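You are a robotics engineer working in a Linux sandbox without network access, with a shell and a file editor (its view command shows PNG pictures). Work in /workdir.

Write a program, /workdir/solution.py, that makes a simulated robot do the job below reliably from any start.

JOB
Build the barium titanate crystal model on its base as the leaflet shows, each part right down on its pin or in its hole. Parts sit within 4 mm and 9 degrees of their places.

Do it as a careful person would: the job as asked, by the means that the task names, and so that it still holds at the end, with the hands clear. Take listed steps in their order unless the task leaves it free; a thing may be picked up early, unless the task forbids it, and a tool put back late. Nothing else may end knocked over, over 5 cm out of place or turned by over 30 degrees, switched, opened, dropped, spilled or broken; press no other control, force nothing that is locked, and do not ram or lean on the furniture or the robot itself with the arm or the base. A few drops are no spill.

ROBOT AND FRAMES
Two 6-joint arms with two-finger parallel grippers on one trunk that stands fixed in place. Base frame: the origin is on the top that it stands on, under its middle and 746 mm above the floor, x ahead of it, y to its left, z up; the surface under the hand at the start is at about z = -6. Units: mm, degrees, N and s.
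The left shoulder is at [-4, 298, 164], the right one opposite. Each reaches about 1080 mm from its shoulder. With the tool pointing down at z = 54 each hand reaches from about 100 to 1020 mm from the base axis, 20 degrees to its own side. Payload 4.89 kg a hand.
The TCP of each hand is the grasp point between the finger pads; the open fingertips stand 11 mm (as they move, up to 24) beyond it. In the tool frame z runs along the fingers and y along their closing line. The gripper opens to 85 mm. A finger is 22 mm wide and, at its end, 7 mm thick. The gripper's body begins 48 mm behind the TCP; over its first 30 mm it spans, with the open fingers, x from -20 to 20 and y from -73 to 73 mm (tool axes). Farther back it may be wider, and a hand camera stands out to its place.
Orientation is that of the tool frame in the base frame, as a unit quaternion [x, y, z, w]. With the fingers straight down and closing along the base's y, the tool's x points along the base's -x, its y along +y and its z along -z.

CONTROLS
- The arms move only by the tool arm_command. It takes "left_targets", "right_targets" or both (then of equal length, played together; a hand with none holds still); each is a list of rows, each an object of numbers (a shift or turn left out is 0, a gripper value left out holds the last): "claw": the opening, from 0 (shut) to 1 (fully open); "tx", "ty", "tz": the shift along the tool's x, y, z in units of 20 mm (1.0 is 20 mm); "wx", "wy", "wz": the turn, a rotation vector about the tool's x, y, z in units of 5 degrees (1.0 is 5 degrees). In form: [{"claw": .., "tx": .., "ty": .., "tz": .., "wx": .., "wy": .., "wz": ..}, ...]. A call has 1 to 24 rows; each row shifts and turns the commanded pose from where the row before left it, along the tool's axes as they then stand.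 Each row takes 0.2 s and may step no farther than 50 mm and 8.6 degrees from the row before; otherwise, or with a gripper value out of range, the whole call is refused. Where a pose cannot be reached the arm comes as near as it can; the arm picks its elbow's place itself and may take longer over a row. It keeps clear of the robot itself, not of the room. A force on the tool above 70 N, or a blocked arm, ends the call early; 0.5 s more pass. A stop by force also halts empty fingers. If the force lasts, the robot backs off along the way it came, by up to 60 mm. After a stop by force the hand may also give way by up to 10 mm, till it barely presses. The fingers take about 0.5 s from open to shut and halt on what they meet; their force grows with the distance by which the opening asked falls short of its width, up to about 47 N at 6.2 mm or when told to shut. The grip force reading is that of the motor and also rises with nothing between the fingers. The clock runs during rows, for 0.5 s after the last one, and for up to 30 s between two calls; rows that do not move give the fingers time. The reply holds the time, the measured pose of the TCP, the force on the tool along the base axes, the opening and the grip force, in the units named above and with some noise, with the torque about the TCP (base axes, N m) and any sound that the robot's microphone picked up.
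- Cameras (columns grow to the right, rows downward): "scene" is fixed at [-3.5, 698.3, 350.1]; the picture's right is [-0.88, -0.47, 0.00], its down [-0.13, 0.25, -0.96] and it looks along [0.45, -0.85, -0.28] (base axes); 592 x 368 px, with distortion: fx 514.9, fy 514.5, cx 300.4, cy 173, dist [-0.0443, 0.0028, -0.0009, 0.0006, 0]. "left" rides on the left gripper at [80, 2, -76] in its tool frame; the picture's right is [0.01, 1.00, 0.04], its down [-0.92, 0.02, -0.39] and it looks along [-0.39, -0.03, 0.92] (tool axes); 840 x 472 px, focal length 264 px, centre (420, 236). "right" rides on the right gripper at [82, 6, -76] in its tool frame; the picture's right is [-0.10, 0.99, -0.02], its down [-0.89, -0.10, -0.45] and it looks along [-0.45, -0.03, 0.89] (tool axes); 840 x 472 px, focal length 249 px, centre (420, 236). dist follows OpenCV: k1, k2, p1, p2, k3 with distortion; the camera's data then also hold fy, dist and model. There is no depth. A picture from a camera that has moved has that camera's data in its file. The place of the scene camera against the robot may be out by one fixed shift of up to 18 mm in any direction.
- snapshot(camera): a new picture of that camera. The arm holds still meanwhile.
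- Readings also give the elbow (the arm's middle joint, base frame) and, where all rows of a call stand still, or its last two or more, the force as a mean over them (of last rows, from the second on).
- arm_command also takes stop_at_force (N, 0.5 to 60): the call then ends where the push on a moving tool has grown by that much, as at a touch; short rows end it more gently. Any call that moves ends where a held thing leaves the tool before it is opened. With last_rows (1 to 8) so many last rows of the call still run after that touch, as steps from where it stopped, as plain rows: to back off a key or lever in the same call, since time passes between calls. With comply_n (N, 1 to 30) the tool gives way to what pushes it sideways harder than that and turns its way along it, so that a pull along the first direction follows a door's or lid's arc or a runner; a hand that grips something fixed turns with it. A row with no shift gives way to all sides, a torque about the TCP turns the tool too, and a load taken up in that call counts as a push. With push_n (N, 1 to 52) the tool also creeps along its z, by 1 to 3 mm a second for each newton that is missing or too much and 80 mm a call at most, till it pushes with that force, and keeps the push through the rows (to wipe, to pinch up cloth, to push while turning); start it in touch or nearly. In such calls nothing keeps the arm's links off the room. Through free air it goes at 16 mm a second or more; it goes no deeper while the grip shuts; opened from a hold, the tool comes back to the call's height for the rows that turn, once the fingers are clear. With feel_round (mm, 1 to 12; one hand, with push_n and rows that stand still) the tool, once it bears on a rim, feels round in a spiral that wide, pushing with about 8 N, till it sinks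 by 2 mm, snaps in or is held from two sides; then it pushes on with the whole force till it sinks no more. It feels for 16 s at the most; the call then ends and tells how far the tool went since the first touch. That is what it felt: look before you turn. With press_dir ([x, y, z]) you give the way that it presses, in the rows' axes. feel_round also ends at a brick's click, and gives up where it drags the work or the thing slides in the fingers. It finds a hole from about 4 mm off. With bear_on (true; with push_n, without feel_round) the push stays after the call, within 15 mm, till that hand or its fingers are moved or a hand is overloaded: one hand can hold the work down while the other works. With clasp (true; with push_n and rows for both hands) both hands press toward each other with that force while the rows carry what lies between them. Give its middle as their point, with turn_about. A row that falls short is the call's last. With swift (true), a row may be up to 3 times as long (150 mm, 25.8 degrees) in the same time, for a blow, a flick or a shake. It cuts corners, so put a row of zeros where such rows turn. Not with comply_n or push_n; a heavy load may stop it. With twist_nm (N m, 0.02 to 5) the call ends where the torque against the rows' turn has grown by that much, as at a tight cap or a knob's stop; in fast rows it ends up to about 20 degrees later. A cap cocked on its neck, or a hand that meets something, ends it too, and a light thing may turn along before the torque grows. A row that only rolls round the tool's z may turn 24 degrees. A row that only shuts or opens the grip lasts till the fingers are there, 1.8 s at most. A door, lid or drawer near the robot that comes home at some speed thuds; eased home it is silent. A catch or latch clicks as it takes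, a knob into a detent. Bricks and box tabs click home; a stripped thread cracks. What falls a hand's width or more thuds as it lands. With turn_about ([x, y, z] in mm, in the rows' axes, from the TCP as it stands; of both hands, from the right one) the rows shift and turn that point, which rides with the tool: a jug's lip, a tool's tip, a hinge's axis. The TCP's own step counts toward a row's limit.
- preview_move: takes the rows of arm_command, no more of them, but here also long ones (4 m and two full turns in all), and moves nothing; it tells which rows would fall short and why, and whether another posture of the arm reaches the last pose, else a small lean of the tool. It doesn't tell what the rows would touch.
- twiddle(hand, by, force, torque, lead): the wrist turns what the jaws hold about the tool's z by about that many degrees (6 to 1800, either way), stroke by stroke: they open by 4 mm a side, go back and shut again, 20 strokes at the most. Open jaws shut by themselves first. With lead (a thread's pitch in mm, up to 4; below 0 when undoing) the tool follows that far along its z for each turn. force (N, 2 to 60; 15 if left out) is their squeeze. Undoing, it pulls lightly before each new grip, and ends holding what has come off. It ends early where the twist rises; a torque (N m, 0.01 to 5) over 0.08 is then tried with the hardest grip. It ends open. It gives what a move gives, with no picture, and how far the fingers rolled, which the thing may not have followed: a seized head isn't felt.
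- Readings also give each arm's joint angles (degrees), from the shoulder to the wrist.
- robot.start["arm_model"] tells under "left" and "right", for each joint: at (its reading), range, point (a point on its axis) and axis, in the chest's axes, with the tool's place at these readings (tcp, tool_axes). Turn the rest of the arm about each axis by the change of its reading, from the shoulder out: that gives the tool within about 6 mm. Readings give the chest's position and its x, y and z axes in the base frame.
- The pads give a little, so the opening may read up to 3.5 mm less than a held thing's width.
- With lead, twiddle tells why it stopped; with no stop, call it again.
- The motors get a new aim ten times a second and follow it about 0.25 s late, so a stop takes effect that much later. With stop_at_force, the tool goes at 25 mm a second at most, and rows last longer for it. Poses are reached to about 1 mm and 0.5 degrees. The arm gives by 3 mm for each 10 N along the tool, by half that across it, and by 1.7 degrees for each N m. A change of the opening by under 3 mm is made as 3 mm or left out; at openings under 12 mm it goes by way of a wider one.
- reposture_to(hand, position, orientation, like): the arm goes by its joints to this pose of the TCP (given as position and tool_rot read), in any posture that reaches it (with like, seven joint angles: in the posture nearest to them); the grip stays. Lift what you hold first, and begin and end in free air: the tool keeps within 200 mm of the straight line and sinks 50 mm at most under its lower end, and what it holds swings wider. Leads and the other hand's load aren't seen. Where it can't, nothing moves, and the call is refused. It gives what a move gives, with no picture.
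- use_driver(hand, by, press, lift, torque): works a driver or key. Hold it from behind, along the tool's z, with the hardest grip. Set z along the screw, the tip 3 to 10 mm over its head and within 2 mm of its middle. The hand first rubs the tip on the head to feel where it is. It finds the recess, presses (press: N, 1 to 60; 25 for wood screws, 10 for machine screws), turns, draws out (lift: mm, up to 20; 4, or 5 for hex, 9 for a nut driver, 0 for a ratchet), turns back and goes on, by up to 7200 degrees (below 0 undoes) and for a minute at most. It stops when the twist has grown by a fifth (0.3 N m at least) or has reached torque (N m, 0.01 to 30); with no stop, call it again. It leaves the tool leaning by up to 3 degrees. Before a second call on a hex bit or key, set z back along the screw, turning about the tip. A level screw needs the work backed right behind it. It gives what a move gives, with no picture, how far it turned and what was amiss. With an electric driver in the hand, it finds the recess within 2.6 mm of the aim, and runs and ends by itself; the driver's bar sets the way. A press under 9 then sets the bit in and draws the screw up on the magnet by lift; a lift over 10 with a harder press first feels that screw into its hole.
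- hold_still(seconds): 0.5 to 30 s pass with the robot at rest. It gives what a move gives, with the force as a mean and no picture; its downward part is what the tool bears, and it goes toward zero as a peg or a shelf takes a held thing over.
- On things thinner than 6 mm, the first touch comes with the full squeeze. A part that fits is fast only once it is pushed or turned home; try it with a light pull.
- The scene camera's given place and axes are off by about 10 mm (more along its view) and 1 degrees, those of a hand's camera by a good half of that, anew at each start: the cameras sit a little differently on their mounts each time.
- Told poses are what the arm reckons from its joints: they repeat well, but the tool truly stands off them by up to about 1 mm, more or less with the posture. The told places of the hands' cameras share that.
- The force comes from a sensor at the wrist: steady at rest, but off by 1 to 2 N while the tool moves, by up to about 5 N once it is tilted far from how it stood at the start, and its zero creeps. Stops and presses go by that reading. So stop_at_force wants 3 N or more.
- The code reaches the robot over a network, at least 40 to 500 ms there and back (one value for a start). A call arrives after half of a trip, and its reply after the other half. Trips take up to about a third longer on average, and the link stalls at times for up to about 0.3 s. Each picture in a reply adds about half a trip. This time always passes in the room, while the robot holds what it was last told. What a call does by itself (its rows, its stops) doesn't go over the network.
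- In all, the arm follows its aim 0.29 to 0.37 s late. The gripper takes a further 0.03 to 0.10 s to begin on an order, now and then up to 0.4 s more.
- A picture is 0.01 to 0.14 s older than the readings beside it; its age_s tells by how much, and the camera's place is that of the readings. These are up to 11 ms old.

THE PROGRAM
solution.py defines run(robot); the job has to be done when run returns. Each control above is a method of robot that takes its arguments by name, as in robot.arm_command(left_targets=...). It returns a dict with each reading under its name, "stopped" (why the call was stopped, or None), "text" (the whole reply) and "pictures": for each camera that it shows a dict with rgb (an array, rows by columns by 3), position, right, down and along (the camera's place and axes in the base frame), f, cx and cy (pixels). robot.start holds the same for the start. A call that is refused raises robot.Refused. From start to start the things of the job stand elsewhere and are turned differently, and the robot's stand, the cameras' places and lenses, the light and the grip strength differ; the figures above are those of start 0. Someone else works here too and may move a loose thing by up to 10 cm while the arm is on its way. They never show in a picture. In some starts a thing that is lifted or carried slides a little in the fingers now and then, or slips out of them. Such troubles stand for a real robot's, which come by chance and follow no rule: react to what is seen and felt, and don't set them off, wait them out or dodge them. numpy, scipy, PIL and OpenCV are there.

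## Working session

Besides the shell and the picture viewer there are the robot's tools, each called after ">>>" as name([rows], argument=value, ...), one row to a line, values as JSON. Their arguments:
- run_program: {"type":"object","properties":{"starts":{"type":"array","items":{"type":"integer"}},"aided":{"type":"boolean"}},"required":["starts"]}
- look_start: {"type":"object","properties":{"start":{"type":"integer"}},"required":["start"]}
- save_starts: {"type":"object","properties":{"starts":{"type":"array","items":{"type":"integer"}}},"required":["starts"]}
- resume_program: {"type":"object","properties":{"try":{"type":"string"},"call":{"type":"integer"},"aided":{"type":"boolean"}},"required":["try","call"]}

Start 0 reads:
t: 0.0
left_position: [606.0, -16.0, 266.1]
left_tool_rot: [0.0, 1.0, 0.0, 0.0]
left_wrist_force: [0.0, 0.0, 0.0]
left_moment: [0.0, 0.0, 0.0]
left_grip_width: 85.2
left_grip_force: 0.1
left_joint angles: [27.6, 27.3, 0.0, 67.5, 94.9, 90.0, 27.6]
left_elbow: [230.1, 324.0, 542.0]
right_position: [364.8, -425.8, 251.6]
right_tool_rot: [0.0, 1.0, 0.0, 0.0]
right_wrist_force: [0.0, 0.0, 0.0]
right_moment: [0.0, 0.0, 0.0]
right_grip_width: 85.2
right_grip_force: 0.0
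right_joint angles: [-27.2, -30.6, 0.0, 125.9, 95.2, 90.0, -27.2]
right_elbow: [-129.0, -315.0, 530.0]
chest position: [0.0, -0.0, 164.2]
chest axes: [[1.0, 0.0004, 0.0], [-0.0004, 1.0, 0.0], [0.0, 0.0, 1.0]]
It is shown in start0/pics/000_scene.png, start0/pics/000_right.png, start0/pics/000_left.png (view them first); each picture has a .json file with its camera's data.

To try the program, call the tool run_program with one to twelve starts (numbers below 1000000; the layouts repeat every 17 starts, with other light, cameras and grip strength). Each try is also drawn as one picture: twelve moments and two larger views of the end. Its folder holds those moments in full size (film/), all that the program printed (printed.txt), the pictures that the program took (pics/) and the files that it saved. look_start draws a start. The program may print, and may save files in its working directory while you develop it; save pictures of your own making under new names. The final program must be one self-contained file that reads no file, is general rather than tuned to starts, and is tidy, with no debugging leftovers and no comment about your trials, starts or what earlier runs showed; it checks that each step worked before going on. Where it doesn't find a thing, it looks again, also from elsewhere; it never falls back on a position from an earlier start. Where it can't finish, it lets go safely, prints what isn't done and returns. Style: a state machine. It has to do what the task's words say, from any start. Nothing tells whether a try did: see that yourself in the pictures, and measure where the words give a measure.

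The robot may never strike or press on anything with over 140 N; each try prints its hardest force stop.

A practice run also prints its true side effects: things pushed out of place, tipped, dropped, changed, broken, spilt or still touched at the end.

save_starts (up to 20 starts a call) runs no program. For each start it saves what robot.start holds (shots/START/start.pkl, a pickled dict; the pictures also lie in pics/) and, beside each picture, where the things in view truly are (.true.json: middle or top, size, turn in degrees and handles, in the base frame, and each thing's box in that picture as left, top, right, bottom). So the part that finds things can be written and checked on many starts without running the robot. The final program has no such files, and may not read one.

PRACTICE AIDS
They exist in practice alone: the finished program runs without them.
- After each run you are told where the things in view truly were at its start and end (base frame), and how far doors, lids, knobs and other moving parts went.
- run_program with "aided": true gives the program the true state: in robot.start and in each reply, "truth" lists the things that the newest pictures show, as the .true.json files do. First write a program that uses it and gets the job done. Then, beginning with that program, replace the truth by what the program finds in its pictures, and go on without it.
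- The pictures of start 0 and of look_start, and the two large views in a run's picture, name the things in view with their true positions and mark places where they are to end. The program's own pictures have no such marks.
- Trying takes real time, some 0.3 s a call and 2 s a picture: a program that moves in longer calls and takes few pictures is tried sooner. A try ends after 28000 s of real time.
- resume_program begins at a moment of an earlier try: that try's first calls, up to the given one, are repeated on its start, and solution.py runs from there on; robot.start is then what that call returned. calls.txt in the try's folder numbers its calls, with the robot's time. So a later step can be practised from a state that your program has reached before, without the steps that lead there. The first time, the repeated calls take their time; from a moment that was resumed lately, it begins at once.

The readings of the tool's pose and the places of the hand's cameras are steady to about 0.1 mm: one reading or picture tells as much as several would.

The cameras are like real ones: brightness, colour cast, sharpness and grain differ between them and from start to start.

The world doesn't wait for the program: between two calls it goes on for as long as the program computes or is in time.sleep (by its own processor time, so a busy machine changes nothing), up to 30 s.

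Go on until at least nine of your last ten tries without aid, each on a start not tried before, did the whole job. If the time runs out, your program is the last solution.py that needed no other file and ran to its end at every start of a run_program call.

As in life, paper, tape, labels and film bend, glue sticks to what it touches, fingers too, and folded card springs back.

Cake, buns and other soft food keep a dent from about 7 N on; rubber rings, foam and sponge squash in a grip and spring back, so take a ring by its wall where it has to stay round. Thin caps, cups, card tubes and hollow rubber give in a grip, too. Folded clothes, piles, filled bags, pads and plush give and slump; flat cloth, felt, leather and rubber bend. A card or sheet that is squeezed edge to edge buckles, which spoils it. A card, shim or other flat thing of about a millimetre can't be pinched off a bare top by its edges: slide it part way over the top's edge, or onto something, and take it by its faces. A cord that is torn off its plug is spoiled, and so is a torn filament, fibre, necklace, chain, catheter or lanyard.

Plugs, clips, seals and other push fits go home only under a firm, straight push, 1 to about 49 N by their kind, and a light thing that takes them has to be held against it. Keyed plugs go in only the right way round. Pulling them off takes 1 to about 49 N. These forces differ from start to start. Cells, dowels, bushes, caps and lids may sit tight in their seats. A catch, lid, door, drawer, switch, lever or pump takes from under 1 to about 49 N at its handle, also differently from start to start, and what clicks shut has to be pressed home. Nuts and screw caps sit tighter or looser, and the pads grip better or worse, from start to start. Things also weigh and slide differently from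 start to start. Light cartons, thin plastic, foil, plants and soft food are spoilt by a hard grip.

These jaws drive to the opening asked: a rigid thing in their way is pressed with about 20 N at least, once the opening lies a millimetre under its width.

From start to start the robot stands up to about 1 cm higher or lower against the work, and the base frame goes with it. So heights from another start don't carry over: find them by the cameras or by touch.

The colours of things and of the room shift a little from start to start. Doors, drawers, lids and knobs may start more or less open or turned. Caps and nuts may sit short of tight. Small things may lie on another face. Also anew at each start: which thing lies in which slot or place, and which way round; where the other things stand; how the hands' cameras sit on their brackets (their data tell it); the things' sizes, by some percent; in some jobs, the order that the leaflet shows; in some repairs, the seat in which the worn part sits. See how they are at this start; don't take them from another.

```bash
cd /workdir && ls -laR . | head -50 && cat start0/pics/*.json; nproc; python3 -V
```

```text
.:
total 16
drwxr-xr-x  4 agent agent 4096 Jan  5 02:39 .
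drwxr-xr-x 22 root  root  4096 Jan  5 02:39 ..
drwxr-xr-x  2 agent agent 4096 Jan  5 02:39 pics
drwxr-xr-x  3 agent agent 4096 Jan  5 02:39 start0

./pics:
total 8
drwxr-xr-x 2 agent agent 4096 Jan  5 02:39 .
drwxr-xr-x 4 agent agent 4096 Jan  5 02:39 ..

./start0:
total 12
drwxr-xr-x 3 agent agent 4096 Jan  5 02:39 .
drwxr-xr-x 4 agent agent 4096 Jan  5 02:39 ..
drwxr-xr-x 2 agent agent 4096 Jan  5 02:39 pics

./start0/pics:
total 1288
drwxr-xr-x 2 agent agent   4096 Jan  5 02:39 .
drwxr-xr-x 3 agent agent   4096 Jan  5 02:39 ..
-rw-r--r-- 1 agent agent    197 Jan  1  1970 000_left.json
-rw-r--r-- 1 agent agent 476905 Jan  1  1970 000_left.png
-rw-r--r-- 1 agent agent    197 Jan  1  1970 000_right.json
-rw-r--r-- 1 agent agent 462356 Jan  1  1970 000_right.png
-rw-r--r-- 1 agent agent    274 Jan  1  1970 000_scene.json
-rw-r--r-- 1 agent agent 354812 Jan  1  1970 000_scene.png
{"position": [526.4, -13.3, 341.4], "right": [-0.0074, 0.9993, -0.0379], "down": [0.9192, 0.0218, 0.3932], "along": [0.3937, -0.0319, -0.9187], "f": 263.5, "cx": 420.0, "cy": 236.0, "age_s": 0.043}{"position": [284.1, -419.8, 327.7], "right": [0.1011, 0.9947, 0.0177], "down": [0.8854, -0.0981, 0.4545], "along": [0.4538, -0.0303, -0.8906], "f": 249.0, "cx": 420.0, "cy": 236.0, "age_s": 0.053}{"position": [-3.5, 698.3, 350.1], "right": [-0.8833, -0.4688, 0.0], "down": [-0.1315, 0.2479, -0.9598], "along": [0.4499, -0.8478, -0.2806], "f": 514.9, "cx": 300.4, "cy": 173.0, "fy": 514.5, "dist": [-0.0443, 0.0028, -0.0009, 0.0006, 0], "model": "radial", "age_s": 0.094}2
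Python 3.13.15
```

View /workdir/start0/pics/000_scene.png

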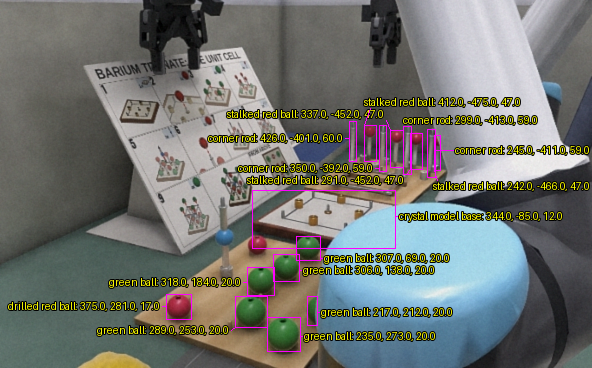

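View /workdir/start0/pics/000_left.png

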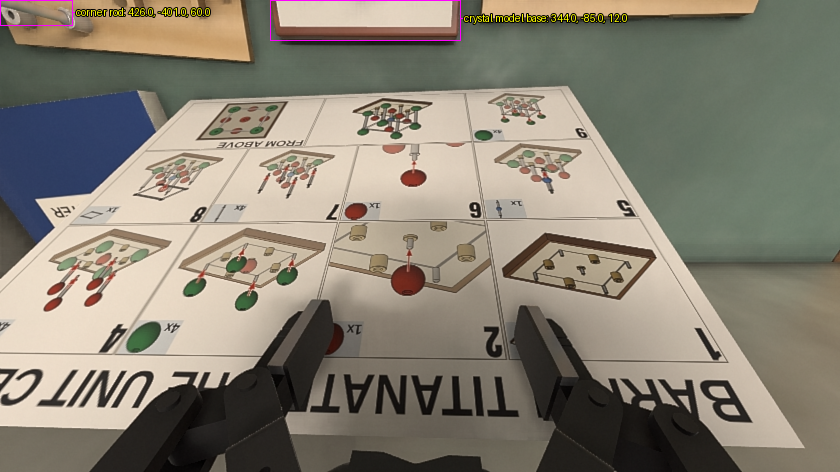

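View /workdir/start0/pics/000_right.png

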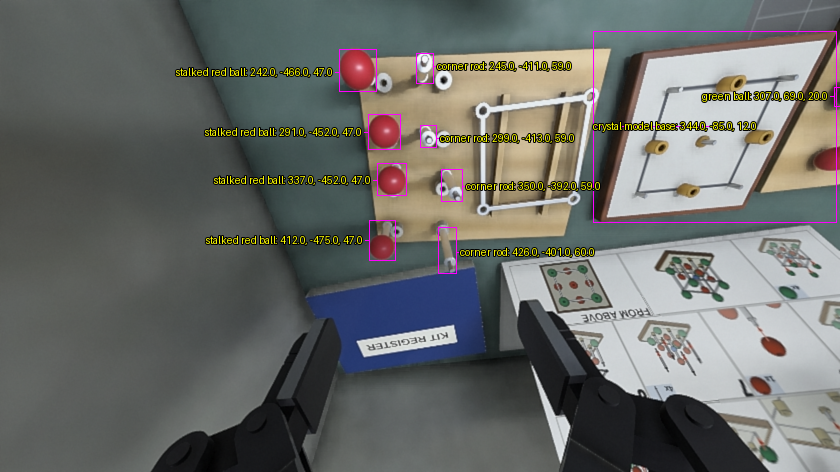

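>>> save_starts(starts=[0,1,2,3,4,5,6,7,8,9,10,11,12,13,14,15,16])

```text
shots/0: start.pkl, pics/000_scene.true.json, pics/000_right.true.json, pics/000_left.true.json
shots/1: start.pkl, pics/000_scene.true.json, pics/000_right.true.json, pics/000_left.true.json
shots/2: start.pkl, pics/000_scene.true.json, pics/000_right.true.json, pics/000_left.true.json
shots/3: start.pkl, pics/000_scene.true.json, pics/000_right.true.json, pics/000_left.true.json
shots/4: start.pkl, pics/000_scene.true.json, pics/000_right.true.json, pics/000_left.true.json
shots/5: start.pkl, pics/000_scene.true.json, pics/000_right.true.json, pics/000_left.true.json
shots/6: start.pkl, pics/000_scene.true.json, pics/000_right.true.json, pics/000_left.true.json
shots/7: start.pkl, pics/000_scene.true.json, pics/000_right.true.json, pics/000_left.true.json
shots/8: start.pkl, pics/000_scene.true.json, pics/000_right.true.json, pics/000_left.true.json
shots/9: start.pkl, pics/000_scene.true.json, pics/000_right.true.json, pics/000_left.true.json
shots/10: start.pkl, pics/000_scene.true.json, pics/000_right.true.json, pics/000_left.true.json
shots/11: start.pkl, pics/000_scene.true.json, pics/000_right.true.json, pics/000_left.true.json
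shots/12: start.pkl, pics/000_scene.true.json, pics/000_right.true.json, pics/000_left.true.json
shots/13: start.pkl, pics/000_scene.true.json, pics/000_right.true.json, pics/000_left.true.json
shots/14: start.pkl, pics/000_scene.true.json, pics/000_right.true.json, pics/000_left.true.json
shots/15: start.pkl, pics/000_scene.true.json, pics/000_right.true.json, pics/000_left.true.json
shots/16: start.pkl, pics/000_scene.true.json, pics/000_right.true.json, pics/000_left.true.json
```

```bash
cd /workdir && ls shots/0/pics; for c in scene left right; do cat shots/0/pics/000_$c.true.json; echo; done; python3 -c "
import pickle
d=pickle.load(open('shots/0/start.pkl','rb'))
for k,v in d.items():
    if k=='pictures':
        for c,p in v.items(): print(c,{a:(b if a!='rgb' else b.shape) for a,b in p.items()})
    else: print(k,repr(v))
"; pip list 2>/dev/null
```

```text
000_left.json
000_left.png
000_left.true.json
000_right.json
000_right.png
000_right.true.json
000_scene.json
000_scene.png
000_scene.true.json
{"time_s": 0.0, "things": [{"name": "crystal model base", "centre": [344.0, -85.0, 12.0], "size": [195.0, 195.0, 36.0], "yaw": -90.0, "tilt": 0, "foot_top_z": [-6.0, 30.0], "box": [252, 190, 395, 248]}, {"name": "green ball", "centre": [235.0, 273.0, 20.0], "size": [35.0, 33.0, 33.0], "yaw": -36.0, "tilt": 0, "foot_top_z": [3.0, 37.0], "box": [267, 317, 300, 351]}, {"name": "green ball", "centre": [289.0, 253.0, 20.0], "size": [35.0, 33.0, 33.0], "yaw": -168.0, "tilt": 0, "foot_top_z": [3.0, 37.0], "box": [235, 296, 267, 327]}, {"name": "corner rod", "centre": [245.0, -411.0, 59.0], "size": [13.0, 13.0, 110.0], "yaw": -99.0, "tilt": 0, "foot_top_z": [3.0, 114.0], "box": [427, 129, 435, 177]}, {"name": "green ball", "centre": [217.0, 212.0, 20.0], "size": [35.0, 33.0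, 33.0], "yaw": 51.0, "tilt": 0, "foot_top_z": [3.0, 37.0], "box": [307, 296, 317, 325]}, {"name": "green ball", "centre": [318.0, 184.0, 20.0], "size": [35.0, 33.0, 33.0], "yaw": 60.0, "tilt": 0, "foot_top_z": [3.0, 37.0], "box": [247, 267, 274, 295]}, {"name": "corner rod", "centre": [299.0, -413.0, 59.0], "size": [13.0, 13.0, 110.0], "yaw": -134.0, "tilt": 0, "foot_top_z": [3.0, 114.0], "box": [403, 126, 411, 174]}, {"name": "green ball", "centre": [306.0, 138.0, 20.0], "size": [35.0, 33.0, 33.0], "yaw": -27.0, "tilt": 0, "foot_top_z": [3.0, 37.0], "box": [273, 254, 299, 281]}, {"name": "corner rod", "centre": [350.0, -392.0, 59.0], "size": [13.0, 13.0, 110.0], "yaw": 59.0, "tilt": 0, "foot_top_z": [3.0, 114.0], "box": [379, 125, 386, 171]}, {"name": "green ball", "centre": [307.0, 69.0, 20.0], "size": [35.0, 33.0, 33.0], "yaw": -97.0, "tilt": 0, "foot_top_z": [3.0, 37.0], "box": [296, 236, 320, 260]}, {"name": "corner rod", "centre": [426.0, -401.0, 60.0], "size": [13.0, 13.0, 110.0], "yaw": -94.0, "tilt": 0, "foot_top_z": [5.0, 116.0], "box": [349, 121, 356, 161]}, {"name": "stalked red ball", "centre": [242.0, -466.0, 47.0], "size": [29.0, 29.0, 88.0], "yaw": 173.0, "tilt": 0, "foot_top_z": [3.0, 91.0], "box": [434, 135, 440, 170]}, {"name": "stalked red ball", "centre": [291.0, -452.0, 47.0], "size": [29.0, 29.0, 88.0], "yaw": -66.0, "tilt": 0, "foot_top_z": [3.0, 91.0], "box": [410, 133, 422, 169]}, {"name": "stalked red ball", "centre": [337.0, -452.0, 47.0], "size": [29.0, 29.0, 88.0], "yaw": -102.0, "tilt": 0, "foot_top_z": [3.0, 91.0], "box": [390, 130, 403, 167]}, {"name": "stalked red ball", "centre": [412.0, -475.0, 47.0], "size": [29.0, 29.0, 88.0], "yaw": 101.0, "tilt": 0, "foot_top_z": [3.0, 91.0], "box": [364, 125, 376, 161]}, {"name": "drilled red ball",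 "centre": [375.0, 281.0, 17.0], "size": [29.0, 27.0, 26.0], "yaw": 122.0, "tilt": 0, "foot_top_z": [3.0, 30.0], "box": [166, 294, 191, 319]}]}
{"time_s": 0.0, "things": [{"name": "crystal model base", "centre": [344.0, -85.0, 12.0], "size": [195.0, 195.0, 36.0], "yaw": -90.0, "tilt": 0, "foot_top_z": [-6.0, 30.0], "box": [270, 0, 460, 40]}, {"name": "green ball", "centre": [235.0, 273.0, 20.0], "size": [35.0, 33.0, 33.0], "yaw": -36.0, "tilt": 0, "foot_top_z": [3.0, 37.0]}, {"name": "green ball", "centre": [289.0, 253.0, 20.0], "size": [35.0, 33.0, 33.0], "yaw": -168.0, "tilt": 0, "foot_top_z": [3.0, 37.0]}, {"name": "corner rod", "centre": [245.0, -411.0, 59.0], "size": [13.0, 13.0, 110.0], "yaw": -99.0, "tilt": 0, "foot_top_z": [3.0, 114.0]}, {"name": "green ball", "centre": [217.0, 212.0, 20.0], "size": [35.0, 33.0, 33.0], "yaw": 51.0, "tilt": 0, "foot_top_z": [3.0, 37.0]}, {"name": "green ball", "centre": [318.0, 184.0, 20.0], "size": [35.0, 33.0, 33.0], "yaw": 60.0, "tilt": 0, "foot_top_z": [3.0, 37.0]}, {"name": "corner rod", "centre": [299.0, -413.0, 59.0], "size": [13.0, 13.0, 110.0], "yaw": -134.0, "tilt": 0, "foot_top_z": [3.0, 114.0]}, {"name": "green ball", "centre": [306.0, 138.0, 20.0], "size": [35.0, 33.0, 33.0], "yaw": -27.0, "tilt": 0, "foot_top_z": [3.0, 37.0]}, {"name": "corner rod", "centre": [350.0, -392.0, 59.0], "size": [13.0, 13.0, 110.0], "yaw": 59.0, "tilt": 0, "foot_top_z": [3.0, 114.0]}, {"name": "green ball", "centre": [307.0, 69.0, 20.0], "size": [35.0, 33.0, 33.0], "yaw": -97.0, "tilt": 0, "foot_top_z": [3.0, 37.0]}, {"name": "corner rod", "centre": [426.0, -401.0, 60.0], "size": [13.0, 13.0, 110.0], "yaw": -94.0, "tilt": 0, "foot_top_z": [5.0, 116.0], "box": [0, 0, 72, 25]}, {"name": "stalked red ball", "centre": [242.0, -466.0, 47.0], "size":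 [29.0, 29.0, 88.0], "yaw": 173.0, "tilt": 0, "foot_top_z": [3.0, 91.0]}, {"name": "stalked red ball", "centre": [291.0, -452.0, 47.0], "size": [29.0, 29.0, 88.0], "yaw": -66.0, "tilt": 0, "foot_top_z": [3.0, 91.0]}, {"name": "stalked red ball", "centre": [337.0, -452.0, 47.0], "size": [29.0, 29.0, 88.0], "yaw": -102.0, "tilt": 0, "foot_top_z": [3.0, 91.0]}, {"name": "stalked red ball", "centre": [412.0, -475.0, 47.0], "size": [29.0, 29.0, 88.0], "yaw": 101.0, "tilt": 0, "foot_top_z": [3.0, 91.0]}, {"name": "drilled red ball", "centre": [375.0, 281.0, 17.0], "size": [29.0, 27.0, 26.0], "yaw": 122.0, "tilt": 0, "foot_top_z": [3.0, 30.0]}]}
{"time_s": 0.0, "things": [{"name": "crystal model base", "centre": [344.0, -85.0, 12.0], "size": [195.0, 195.0, 36.0], "yaw": -90.0, "tilt": 0, "foot_top_z": [-6.0, 30.0], "box": [593, 31, 836, 222]}, {"name": "green ball", "centre": [235.0, 273.0, 20.0], "size": [35.0, 33.0, 33.0], "yaw": -36.0, "tilt": 0, "foot_top_z": [3.0, 37.0]}, {"name": "green ball", "centre": [289.0, 253.0, 20.0], "size": [35.0, 33.0, 33.0], "yaw": -168.0, "tilt": 0, "foot_top_z": [3.0, 37.0]}, {"name": "corner rod", "centre": [245.0, -411.0, 59.0], "size": [13.0, 13.0, 110.0], "yaw": -99.0, "tilt": 0, "foot_top_z": [3.0, 114.0], "box": [416, 53, 433, 83]}, {"name": "green ball", "centre": [217.0, 212.0, 20.0], "size": [35.0, 33.0, 33.0], "yaw": 51.0, "tilt": 0, "foot_top_z": [3.0, 37.0]}, {"name": "green ball", "centre": [318.0, 184.0, 20.0], "size": [35.0, 33.0, 33.0], "yaw": 60.0, "tilt": 0, "foot_top_z": [3.0, 37.0]}, {"name": "corner rod", "centre": [299.0, -413.0, 59.0], "size": [13.0, 13.0, 110.0], "yaw": -134.0, "tilt": 0, "foot_top_z": [3.0, 114.0], "box": [420, 125, 436, 147]}, {"name": "green ball", "centre": [306.0, 138.0, 20.0], "size": [35.0, 33.0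, 33.0], "yaw": -27.0, "tilt": 0, "foot_top_z": [3.0, 37.0]}, {"name": "corner rod", "centre": [350.0, -392.0, 59.0], "size": [13.0, 13.0, 110.0], "yaw": 59.0, "tilt": 0, "foot_top_z": [3.0, 114.0], "box": [441, 169, 462, 201]}, {"name": "green ball", "centre": [307.0, 69.0, 20.0], "size": [35.0, 33.0, 33.0], "yaw": -97.0, "tilt": 0, "foot_top_z": [3.0, 37.0], "box": [834, 87, 840, 106]}, {"name": "corner rod", "centre": [426.0, -401.0, 60.0], "size": [13.0, 13.0, 110.0], "yaw": -94.0, "tilt": 0, "foot_top_z": [5.0, 116.0], "box": [438, 227, 456, 273]}, {"name": "stalked red ball", "centre": [242.0, -466.0, 47.0], "size": [29.0, 29.0, 88.0], "yaw": 173.0, "tilt": 0, "foot_top_z": [3.0, 91.0], "box": [339, 49, 376, 91]}, {"name": "stalked red ball", "centre": [291.0, -452.0, 47.0], "size": [29.0, 29.0, 88.0], "yaw": -66.0, "tilt": 0, "foot_top_z": [3.0, 91.0], "box": [368, 114, 400, 149]}, {"name": "stalked red ball", "centre": [337.0, -452.0, 47.0], "size": [29.0, 29.0, 88.0], "yaw": -102.0, "tilt": 0, "foot_top_z": [3.0, 91.0], "box": [377, 163, 406, 195]}, {"name": "stalked red ball", "centre": [412.0, -475.0, 47.0], "size": [29.0, 29.0, 88.0], "yaw": 101.0, "tilt": 0, "foot_top_z": [3.0, 91.0], "box": [369, 220, 395, 260]}, {"name": "drilled red ball", "centre": [375.0, 281.0, 17.0], "size": [29.0, 27.0, 26.0], "yaw": 122.0, "tilt": 0, "foot_top_z": [3.0, 30.0]}]}
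stopped None
text 't: 0.0\nleft_position: [606.0, -16.0, 266.1]\nleft_tool_rot: [0.0, 1.0, 0.0, 0.0]\nleft_wrist_force: [0.0, 0.0, 0.0]\nleft_moment: [0.0, 0.0, 0.0]\nleft_grip_width: 85.2\nleft_grip_force: 0.1\nleft_joint angles: [27.6, 27.3, 0.0, 67.5, 94.9, 90.0, 27.6]\nleft_elbow: [230.1, 324.0, 542.0]\nright_position: [364.8, -425.8, 251.6]\nright_tool_rot: [0.0, 1.0, 0.0, 0.0]\nright_wrist_force: [0.0, 0.0, 0.0]\nright_moment: [0.0, 0.0, 0.0]\nright_grip_width: 85.2\nright_grip_force: 0.0\nright_joint angles: [-27.2, -30.6, 0.0, 125.9, 95.2, 90.0, -27.2]\nright_elbow: [-129.0, -315.0, 530.0]\nchest position: [0.0, -0.0, 164.2]\nchest axes: [[1.0, 0.0004, 0.0], [-0.0004, 1.0, 0.0], [0.0, 0.0, 1.0]]'
t 0.0
left_position [606.0, -16.0, 266.1]
left_tool_rot [0.0, 1.0, 0.0, 0.0]
left_wrist_force [0.0, 0.0, 0.0]
left_moment [0.0, 0.0, 0.0]
left_grip_width 85.2
left_grip_force 0.1
left_joint angles [27.6, 27.3, 0.0, 67.5, 94.9, 90.0, 27.6]
left_elbow [230.1, 324.0, 542.0]
right_position [364.8, -425.8, 251.6]
right_tool_rot [0.0, 1.0, 0.0, 0.0]
right_wrist_force [0.0, 0.0, 0.0]
right_moment [0.0, 0.0, 0.0]
right_grip_width 85.2
right_grip_force 0.0
right_joint angles [-27.2, -30.6, 0.0, 125.9, 95.2, 90.0, -27.2]
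right_elbow [-129.0, -315.0, 530.0]
chest position [0.0, -0.0, 164.2]
chest axes [[1.0, 0.0004, 0.0], [-0.0004, 1.0, 0.0], [0.0, 0.0, 1.0]]
scene {'position': array([ -3.5, 698.3, 350.1]), 'right': array([-0.8833, -0.4688,  0.    ]), 'down': array([-0.1315,  0.2479, -0.9598]), 'along': array([ 0.4499, -0.8478, -0.2806]), 'f': 514.9, 'cx': 300.4, 'cy': 173.0, 'fy': 514.5, 'dist': array([-0.0443,  0.0028, -0.0009,  0.0006,  0.    ]), 'model': 'radial', 'age_s': 0.094, 'rgb': (368, 592, 3)}
right {'position': array([ 284.1, -419.8,  327.7]), 'right': array([0.1011, 0.9947, 0.0177]), 'down': array([ 0.8854, -0.0981,  0.4545]), 'along': array([ 0.4538, -0.0303, -0.8906]), 'f': 249.0, 'cx': 420.0, 'cy': 236.0, 'age_s': 0.053, 'rgb': (472, 840, 3)}
left {'position': array([526.4, -13.3, 341.4]), 'right': array([-0.0074,  0.9993, -0.0379]), 'down': array([0.9192, 0.0218, 0.3932]), 'along': array([ 0.3937, -0.0319, -0.9187]), 'f': 263.5, 'cx': 420.0, 'cy': 236.0, 'age_s': 0.043, 'rgb': (472, 840, 3)}
arm_model {'left': {'at': [27.57, 27.34, 0.0, 67.52, 94.88, 90.0, 27.59], 'range': [[-170.0, 170.0], [-95.0, 112.0], [0.0, 0.0], [2.0, 164.0], [-66.0, 273.0], [-170.0, 170.0], [-175.0, 175.0]], 'point': [[60.0, 420.0, 0.0], [-3.9, 297.7, 0.0], [-3.9, 297.7, 0.0], [229.8, 323.5, 377.5], [576.1, 142.7, 344.3], [517.3, 30.1, 344.3], [605.9, -16.2, 244.3]], 'axis': [[0.0, 0.0, -1.0], [0.4628, 0.8865, 0.0], [0.0, 0.0, 0.0], [0.4628, 0.8865, 0.0], [-0.4628, -0.8865, 0.0], [0.8865, -0.4628, 0.0002], [-0.0002, 0.0, 1.0]], 'slides': [False, False, False, False, False, False, False], 'tcp': [606.0, -16.2, 102.2], 'tool_axes': [[-1.0, -0.0004, -0.0002], [-0.0004, 1.0, 0.0], [0.0002, 0.0, -1.0]]}, 'right': {'at': [-27.21, -30.6, 0.0, 125.86, 95.23, 90.0, -27.18], 'range': [[-170.0, 170.0], [-95.0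, 112.0], [0.0, 0.0], [2.0, 164.0], [-66.0, 273.0], [-170.0, 170.0], [-175.0, 175.0]], 'point': [[60.0, -420.0, 0.0], [123.1, -297.3, 0.0], [123.1, -297.3, 0.0], [-129.2, -314.9, 365.8], [217.9, -493.3, 329.9], [276.0, -380.4, 329.9], [364.9, -426.1, 229.9]], 'axis': [[0.0, 0.0, 1.0], [0.4572, 0.8894, 0.0], [0.0, 0.0, 0.0], [0.4572, 0.8894, 0.0], [-0.4572, -0.8894, 0.0], [-0.8894, 0.4572, 0.0005], [-0.0004, 0.0002, -1.0]], 'slides': [False, False, False, False, False, False, False], 'tcp': [364.8, -426.0, 87.8], 'tool_axes': [[-1.0, 0.0005, 0.0004], [0.0005, 1.0, 0.0002], [-0.0004, 0.0002, -1.0]]}}
```

```bash
cd /workdir && mkdir -p tmp && python3 -c "
import pickle, numpy as np, cv2, json
ims=[]
for s in range(17):
    d=pickle.load(open(f'shots/{s}/start.pkl','rb'))
    print(s,d['left_position'],d['right_position'],d['left_tool_rot'],d['right_tool_rot'], d['pictures']['scene']['position'], [(round(d['pictures'][c]['f']),d['pictures'][c]['rgb'].shape, 'dist' in d['pictures'][c]) for c in ('left','right')])
    t=json.load(open(f'shots/{s}/pics/000_scene.true.json'))
    for th in t['things']:
        if th['name'] not in ('green ball','corner rod','stalked red ball'): print('   ',th)
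    from collections import Counter
    print('   ',Counter((th['name'],tuple(th['size'])) for th in t['things']))
    p=d['pictures']
    sc=cv2.resize(p['scene']['rgb'],(759,472))
    ims.append(np.hstack([sc,p['left']['rgb'],p['right']['rgb']]))
for k in range(0,17,3):
    cv2.imwrite(f'tmp/ov{k}.png',np.vstack(ims[k:k+3])[...,::-1])
"; python3 -c "import cv2, scipy, numpy; print(cv2.__version__, scipy.__version__, numpy.__version__)"
```

```text
0 [606.0, -16.0, 266.1] [364.8, -425.8, 251.6] [0.0, 1.0, 0.0, 0.0] [0.0, 1.0, 0.0, 0.0] [ -3.5 698.3 350.1] [(264, (472, 840, 3), False), (249, (472, 840, 3), False)]
    {'name': 'crystal model base', 'centre': [344.0, -85.0, 12.0], 'size': [195.0, 195.0, 36.0], 'yaw': -90.0, 'tilt': 0, 'foot_top_z': [-6.0, 30.0], 'box': [252, 190, 395, 248]}
    {'name': 'drilled red ball', 'centre': [375.0, 281.0, 17.0], 'size': [29.0, 27.0, 26.0], 'yaw': 122.0, 'tilt': 0, 'foot_top_z': [3.0, 30.0], 'box': [166, 294, 191, 319]}
    Counter({('green ball', (35.0, 33.0, 33.0)): 6, ('corner rod', (13.0, 13.0, 110.0)): 4, ('stalked red ball', (29.0, 29.0, 88.0)): 4, ('crystal model base', (195.0, 195.0, 36.0)): 1, ('drilled red ball', (29.0, 27.0, 26.0)): 1})
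1 [539.4, 155.4, 329.4] [485.3, -281.3, 289.3] [0.001, 1.0, 0.001, 0.0] [0.0, 1.0, 0.002, -0.001] [  -2.2  144.5 1003.6] [(273, (472, 840, 3), False), (252, (472, 840, 3), False)]
    {'name': 'crystal model base', 'centre': [331.0, -85.0, 15.0], 'size': [187.0, 187.0, 35.0], 'yaw': -91.0, 'tilt': 0, 'foot_top_z': [-2.0, 32.0], 'box': [221, 159, 345, 277]}
    Counter({('green ball', (33.0, 32.0, 32.0)): 8, ('corner rod', (12.0, 12.0, 106.0)): 4, ('stalked red ball', (28.0, 28.0, 84.0)): 3, ('crystal model base', (187.0, 187.0, 35.0)): 1})
2 [559.2, 41.1, 311.9] [423.5, -368.6, 324.6] [0.0, 1.0, 0.0, -0.001] [0.001, 1.0, -0.001, 0.002] [-82.2  -4.1 814.5] [(280, (472, 840, 3), False), (277, (472, 840, 3), False)]
    {'name': 'crystal model base', 'centre': [353.0, -24.0, 13.0], 'size': [189.0, 189.0, 35.0], 'yaw': -88.0, 'tilt': 0, 'foot_top_z': [-5.0, 30.0], 'box': [255, 153, 324, 215]}
    Counter({('green ball', (34.0, 32.0, 32.0)): 8, ('corner rod', (12.0, 12.0, 107.0)): 4, ('stalked red ball', (28.0, 28.0, 85.0)): 3, ('crystal model base', (189.0, 189.0, 35.0)): 1})
3 [536.6, 164.6, 340.7] [503.3, -247.3, 344.4] [0.0, 1.0, 0.0, 0.0] [0.001, 1.0, 0.0, 0.0] [  28.8 -129.2  994.2] [(300, (472, 840, 3), False), (285, (472, 840, 3), False)]
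    {'name': 'crystal model base', 'centre': [372.0, 19.0, 11.0], 'size': [188.0, 188.0, 35.0], 'yaw': -97.0, 'tilt': 0, 'foot_top_z': [-6.0, 29.0], 'box': [219, 150, 330, 255]}
    Counter({('green ball', (33.0, 32.0, 32.0)): 8, ('corner rod', (12.0, 12.0, 106.0)): 4, ('stalked red ball', (28.0, 28.0, 85.0)): 3, ('crystal model base', (188.0, 188.0, 35.0)): 1})
4 [473.1, -41.0, 273.7] [439.9, -525.3, 321.6] [0.0, 1.0, 0.0, 0.0] [-0.002, 1.0, 0.0, 0.001] [  39.7 -263.5 1035.8] [(292, (472, 840, 3), False), (290, (472, 840, 3), False)]
    {'name': 'crystal model base', 'centre': [367.0, -128.0, 17.0], 'size': [193.0, 193.0, 36.0], 'yaw': -97.0, 'tilt': 0, 'foot_top_z': [-1.0, 35.0], 'box': [264, 108, 370, 210]}
    Counter({('green ball', (34.0, 33.0, 33.0)): 8, ('corner rod', (13.0, 13.0, 109.0)): 4, ('stalked red ball', (29.0, 29.0, 87.0)): 3, ('crystal model base', (193.0, 193.0, 36.0)): 1})
5 [522.1, 203.8, 250.1] [607.3, -245.9, 324.0] [0.001, 1.0, 0.0, -0.001] [0.0, 1.0, 0.0, 0.0] [ -61.5   77.5 1017.2] [(261, (472, 840, 3), False), (255, (472, 840, 3), False)]
    {'name': 'crystal model base', 'centre': [302.0, -35.0, 17.0], 'size': [200.0, 200.0, 37.0], 'yaw': -81.0, 'tilt': 0, 'foot_top_z': [-2.0, 35.0], 'box': [280, 162, 361, 238]}
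    Counter({('green ball', (36.0, 34.0, 34.0)): 8, ('corner rod', (13.0, 13.0, 113.0)): 4, ('stalked red ball', (30.0, 30.0, 90.0)): 3, ('crystal model base', (200.0, 200.0, 37.0)): 1})
6 [553.1, 94.0, 296.4] [635.9, -463.6, 237.0] [-0.001, 1.0, 0.0, 0.0] [0.0, 1.0, 0.0, 0.0] [  60.3  162.4 1045. ] [(298, (472, 840, 3), False), (265, (472, 840, 3), False)]
    {'name': 'crystal model base', 'centre': [380.0, -115.0, 10.0], 'size': [187.0, 187.0, 35.0], 'yaw': -72.0, 'tilt': 0, 'foot_top_z': [-8.0, 27.0], 'box': [250, 177, 346, 267]}
    Counter({('green ball', (33.0, 32.0, 32.0)): 8, ('corner rod', (12.0, 12.0, 106.0)): 4, ('stalked red ball', (28.0, 28.0, 84.0)): 3, ('crystal model base', (187.0, 187.0, 35.0)): 1})
7 [530.8, 470.7, 236.8] [559.3, -44.1, 278.1] [0.001, 1.0, 0.0, 0.001] [0.0, 1.0, 0.0, 0.0] [  21.7  -91.8 1061.6] [(304, (472, 840, 3), False), (256, (472, 840, 3), False)]
    {'name': 'crystal model base', 'centre': [345.0, 10.0, 10.0], 'size': [195.0, 195.0, 36.0], 'yaw': -87.0, 'tilt': 0, 'foot_top_z': [-8.0, 28.0], 'box': [297, 191, 410, 302]}
    Counter({('green ball', (35.0, 33.0, 33.0)): 8, ('corner rod', (13.0, 13.0, 110.0)): 4, ('stalked red ball', (29.0, 29.0, 88.0)): 3, ('crystal model base', (195.0, 195.0, 36.0)): 1})
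8 [473.7, -26.8, 251.9] [326.3, -456.5, 268.7] [0.0, 1.0, 0.0, 0.001] [0.0, 1.0, 0.0, 0.0] [-188.8   -5.7 1299.8] [(252, (472, 840, 3), False), (298, (472, 840, 3), False)]
    {'name': 'crystal model base', 'centre': [340.0, -148.0, 12.0], 'size': [192.0, 192.0, 35.0], 'yaw': -94.0, 'tilt': 0, 'foot_top_z': [-6.0, 30.0], 'box': [248, 119, 330, 196]}
    Counter({('green ball', (34.0, 32.0, 33.0)): 8, ('corner rod', (13.0, 13.0, 108.0)): 4, ('stalked red ball', (29.0, 29.0, 86.0)): 3, ('crystal model base', (192.0, 192.0, 35.0)): 1})
9 [383.8, -62.7, 320.6] [520.4, -614.6, 278.6] [0.0, 1.0, 0.0, 0.0] [-0.001, 1.0, 0.0, 0.0] [ 42.9 673.4 540.6] [(297, (472, 840, 3), False), (274, (472, 840, 3), False)]
    {'name': 'crystal model base', 'centre': [345.0, -159.0, 14.0], 'size': [187.0, 187.0, 35.0], 'yaw': -106.0, 'tilt': 0, 'foot_top_z': [-4.0, 31.0], 'box': [214, 184, 323, 248]}
    Counter({('green ball', (33.0, 32.0, 32.0)): 8, ('corner rod', (12.0, 12.0, 106.0)): 4, ('stalked red ball', (28.0, 28.0, 84.0)): 3, ('crystal model base', (187.0, 187.0, 35.0)): 1})
10 [527.9, 190.8, 339.2] [587.2, -274.1, 337.6] [0.0, 1.0, 0.0, 0.001] [0.0, 1.0, 0.0, 0.0] [  52.   144.4 1005.2] [(283, (472, 840, 3), False), (298, (472, 840, 3), False)]
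    {'name': 'crystal model base', 'centre': [381.0, -28.0, 14.0], 'size': [191.0, 191.0, 35.0], 'yaw': -91.0, 'tilt': 0, 'foot_top_z': [-4.0, 32.0], 'box': [211, 177, 313, 275]}
    Counter({('green ball', (34.0, 32.0, 32.0)): 8, ('corner rod', (13.0, 13.0, 108.0)): 4, ('stalked red ball', (29.0, 29.0, 86.0)): 3, ('crystal model base', (191.0, 191.0, 35.0)): 1})
11 [640.5, 285.3, 257.4] [517.3, -218.0, 295.0] [0.0, 1.0, 0.0, 0.0] [0.001, 1.0, -0.001, 0.0] [  -2.4  -27.7 1044. ] [(310, (472, 840, 3), False), (305, (472, 840, 3), False)]
    {'name': 'crystal model base', 'centre': [339.0, -64.0, 9.0], 'size': [195.0, 195.0, 36.0], 'yaw': -85.0, 'tilt': 0, 'foot_top_z': [-9.0, 27.0], 'box': [279, 159, 359, 234]}
    Counter({('green ball', (35.0, 33.0, 33.0)): 8, ('corner rod', (13.0, 13.0, 110.0)): 4, ('stalked red ball', (29.0, 29.0, 88.0)): 3, ('crystal model base', (195.0, 195.0, 36.0)): 1})
12 [558.9, 49.1, 288.0] [463.6, -385.4, 336.5] [0.0, 1.0, 0.001, 0.0] [0.0, 1.0, 0.0, 0.001] [  -3.6 -121.6  995.6] [(282, (472, 840, 3), False), (272, (472, 840, 3), False)]
    {'name': 'crystal model base', 'centre': [336.0, -98.0, 10.0], 'size': [192.0, 192.0, 35.0], 'yaw': -94.0, 'tilt': 0, 'foot_top_z': [-8.0, 27.0], 'box': [235, 144, 326, 231]}
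    Counter({('green ball', (34.0, 32.0, 33.0)): 8, ('corner rod', (13.0, 13.0, 108.0)): 4, ('stalked red ball', (29.0, 29.0, 86.0)): 3, ('crystal model base', (192.0, 192.0, 35.0)): 1})
13 [534.1, 171.9, 258.9] [518.2, -215.1, 318.5] [0.0, 1.0, 0.0, 0.001] [0.0, 1.0, 0.0, 0.0] [ -12.3 -202.5 1337.1] [(270, (472, 840, 3), False), (279, (472, 840, 3), False)]
    {'name': 'crystal model base', 'centre': [396.0, 6.0, 12.0], 'size': [193.0, 193.0, 36.0], 'yaw': -87.0, 'tilt': 0, 'foot_top_z': [-6.0, 30.0], 'box': [253, 147, 341, 231]}
    Counter({('green ball', (34.0, 33.0, 33.0)): 8, ('corner rod', (13.0, 13.0, 109.0)): 4, ('stalked red ball', (29.0, 29.0, 87.0)): 3, ('crystal model base', (193.0, 193.0, 36.0)): 1})
14 [506.5, 240.9, 335.4] [550.6, -110.5, 340.9] [0.001, 1.0, 0.001, 0.001] [0.002, 1.0, 0.001, 0.0] [ -19.1  146.1 1005.8] [(273, (472, 840, 3), False), (312, (472, 840, 3), False)]
    {'name': 'crystal model base', 'centre': [387.0, 14.0, 13.0], 'size': [202.0, 202.0, 37.0], 'yaw': -100.0, 'tilt': 0, 'foot_top_z': [-6.0, 31.0], 'box': [233, 163, 338, 263]}
    Counter({('green ball', (36.0, 34.0, 34.0)): 8, ('corner rod', (13.0, 13.0, 114.0)): 4, ('stalked red ball', (30.0, 30.0, 91.0)): 3, ('crystal model base', (202.0, 202.0, 37.0)): 1})
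15 [518.2, 214.6, 332.1] [589.5, -302.5, 341.9] [0.0, 1.0, 0.0, 0.0] [0.0, 1.0, 0.0, 0.0] [  25.2   32.4 1025.8] [(283, (472, 840, 3), False), (249, (472, 840, 3), False)]
    {'name': 'crystal model base', 'centre': [295.0, -84.0, 8.0], 'size': [196.0, 196.0, 36.0], 'yaw': -95.0, 'tilt': 0, 'foot_top_z': [-10.0, 26.0], 'box': [269, 170, 339, 237]}
    Counter({('green ball', (35.0, 33.0, 33.0)): 8, ('corner rod', (13.0, 13.0, 111.0)): 4, ('stalked red ball', (29.0, 29.0, 88.0)): 3, ('crystal model base', (196.0, 196.0, 36.0)): 1})
16 [469.9, -68.6, 280.2] [439.9, -579.4, 325.6] [0.0, 1.0, 0.0, 0.0] [0.0, 1.0, 0.0, -0.001] [  24.9 1090.9  451.4] [(274, (472, 840, 3), False), (251, (472, 840, 3), False)]
    {'name': 'crystal model base', 'centre': [323.0, -129.0, 13.0], 'size': [204.0, 204.0, 38.0], 'yaw': -96.0, 'tilt': 0, 'foot_top_z': [-6.0, 32.0], 'box': [266, 202, 361, 241]}
    Counter({('green ball', (36.0, 35.0, 35.0)): 8, ('corner rod', (13.0, 13.0, 115.0)): 4, ('stalked red ball', (31.0, 31.0, 92.0)): 3, ('crystal model base', (204.0, 204.0, 38.0)): 1})
4.12.0 1.16.1 2.3.5
```

View /workdir/tmp/ov0.png

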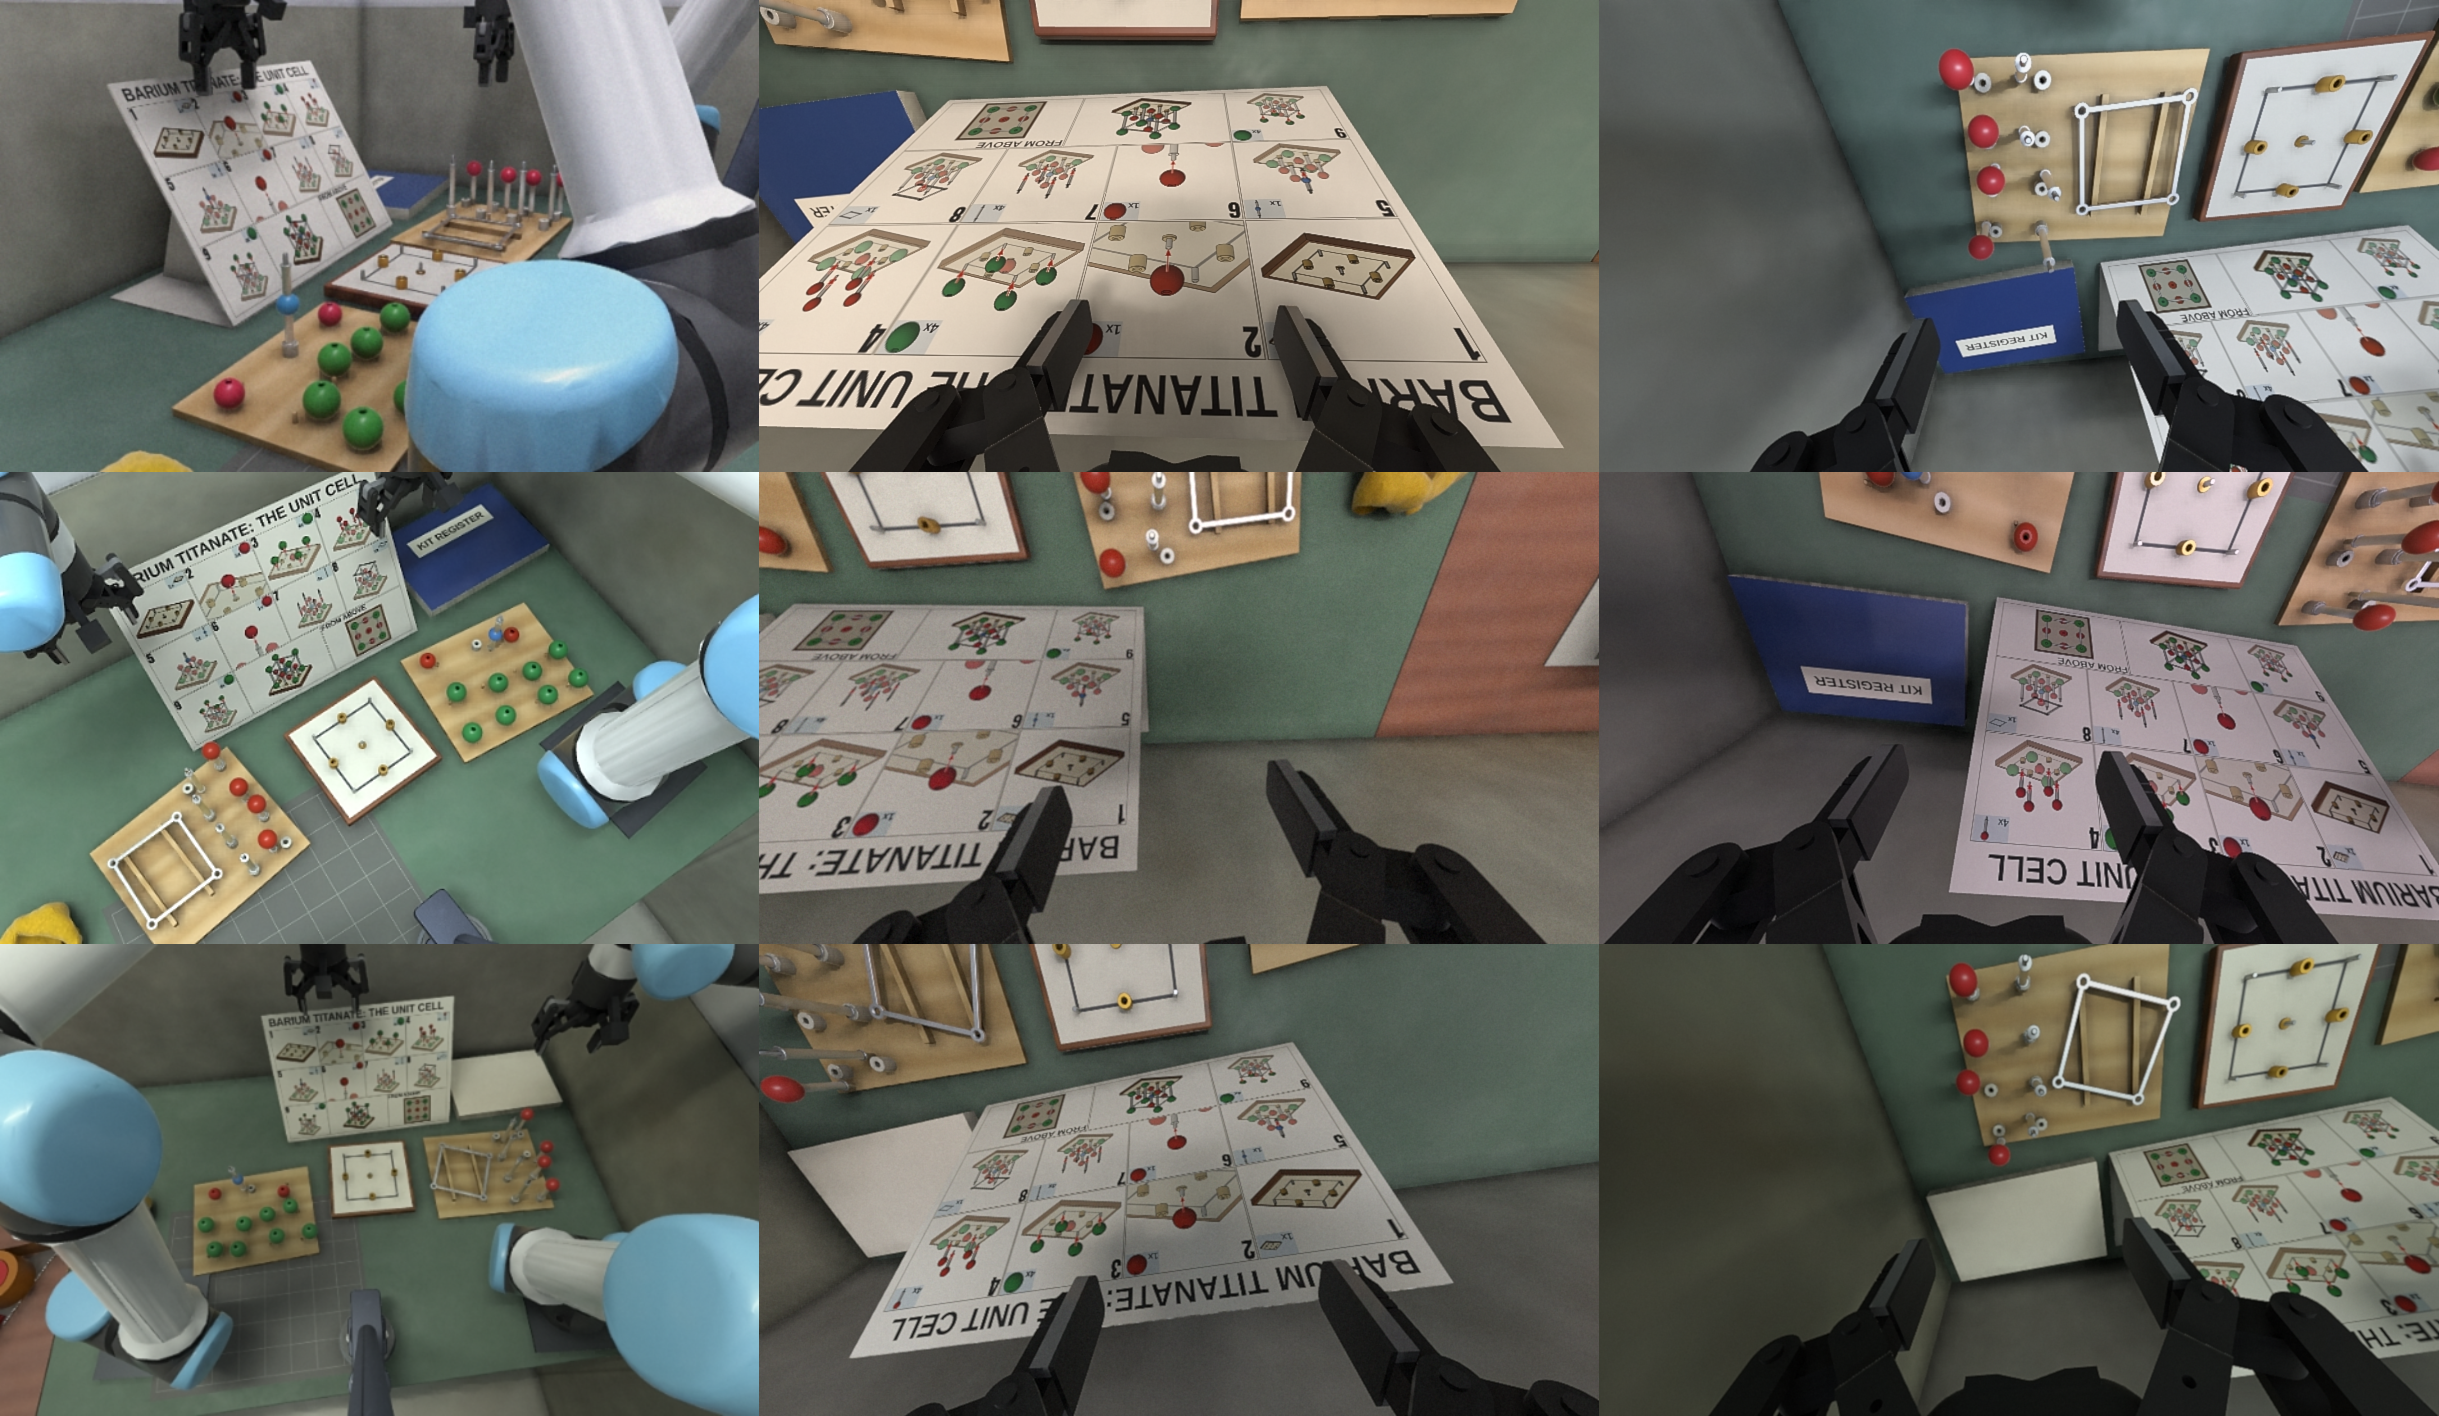

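```bash
cd /workdir && python3 -c "
import pickle, numpy as np, cv2, json
ims=[]
for s in range(17):
    d=pickle.load(open(f'shots/{s}/start.pkl','rb'))
    im=d['pictures']['scene']['rgb'].copy()
    cv2.putText(im,str(s),(5,25),0,1,(255,255,0),2)
    ims.append(im)
ims=ims[1:]
cv2.imwrite('tmp/sc.png',np.vstack([np.hstack(ims[i*4:i*4+4]) for i in range(4)])[...,::-1])
"
```

```text
(no output)
```

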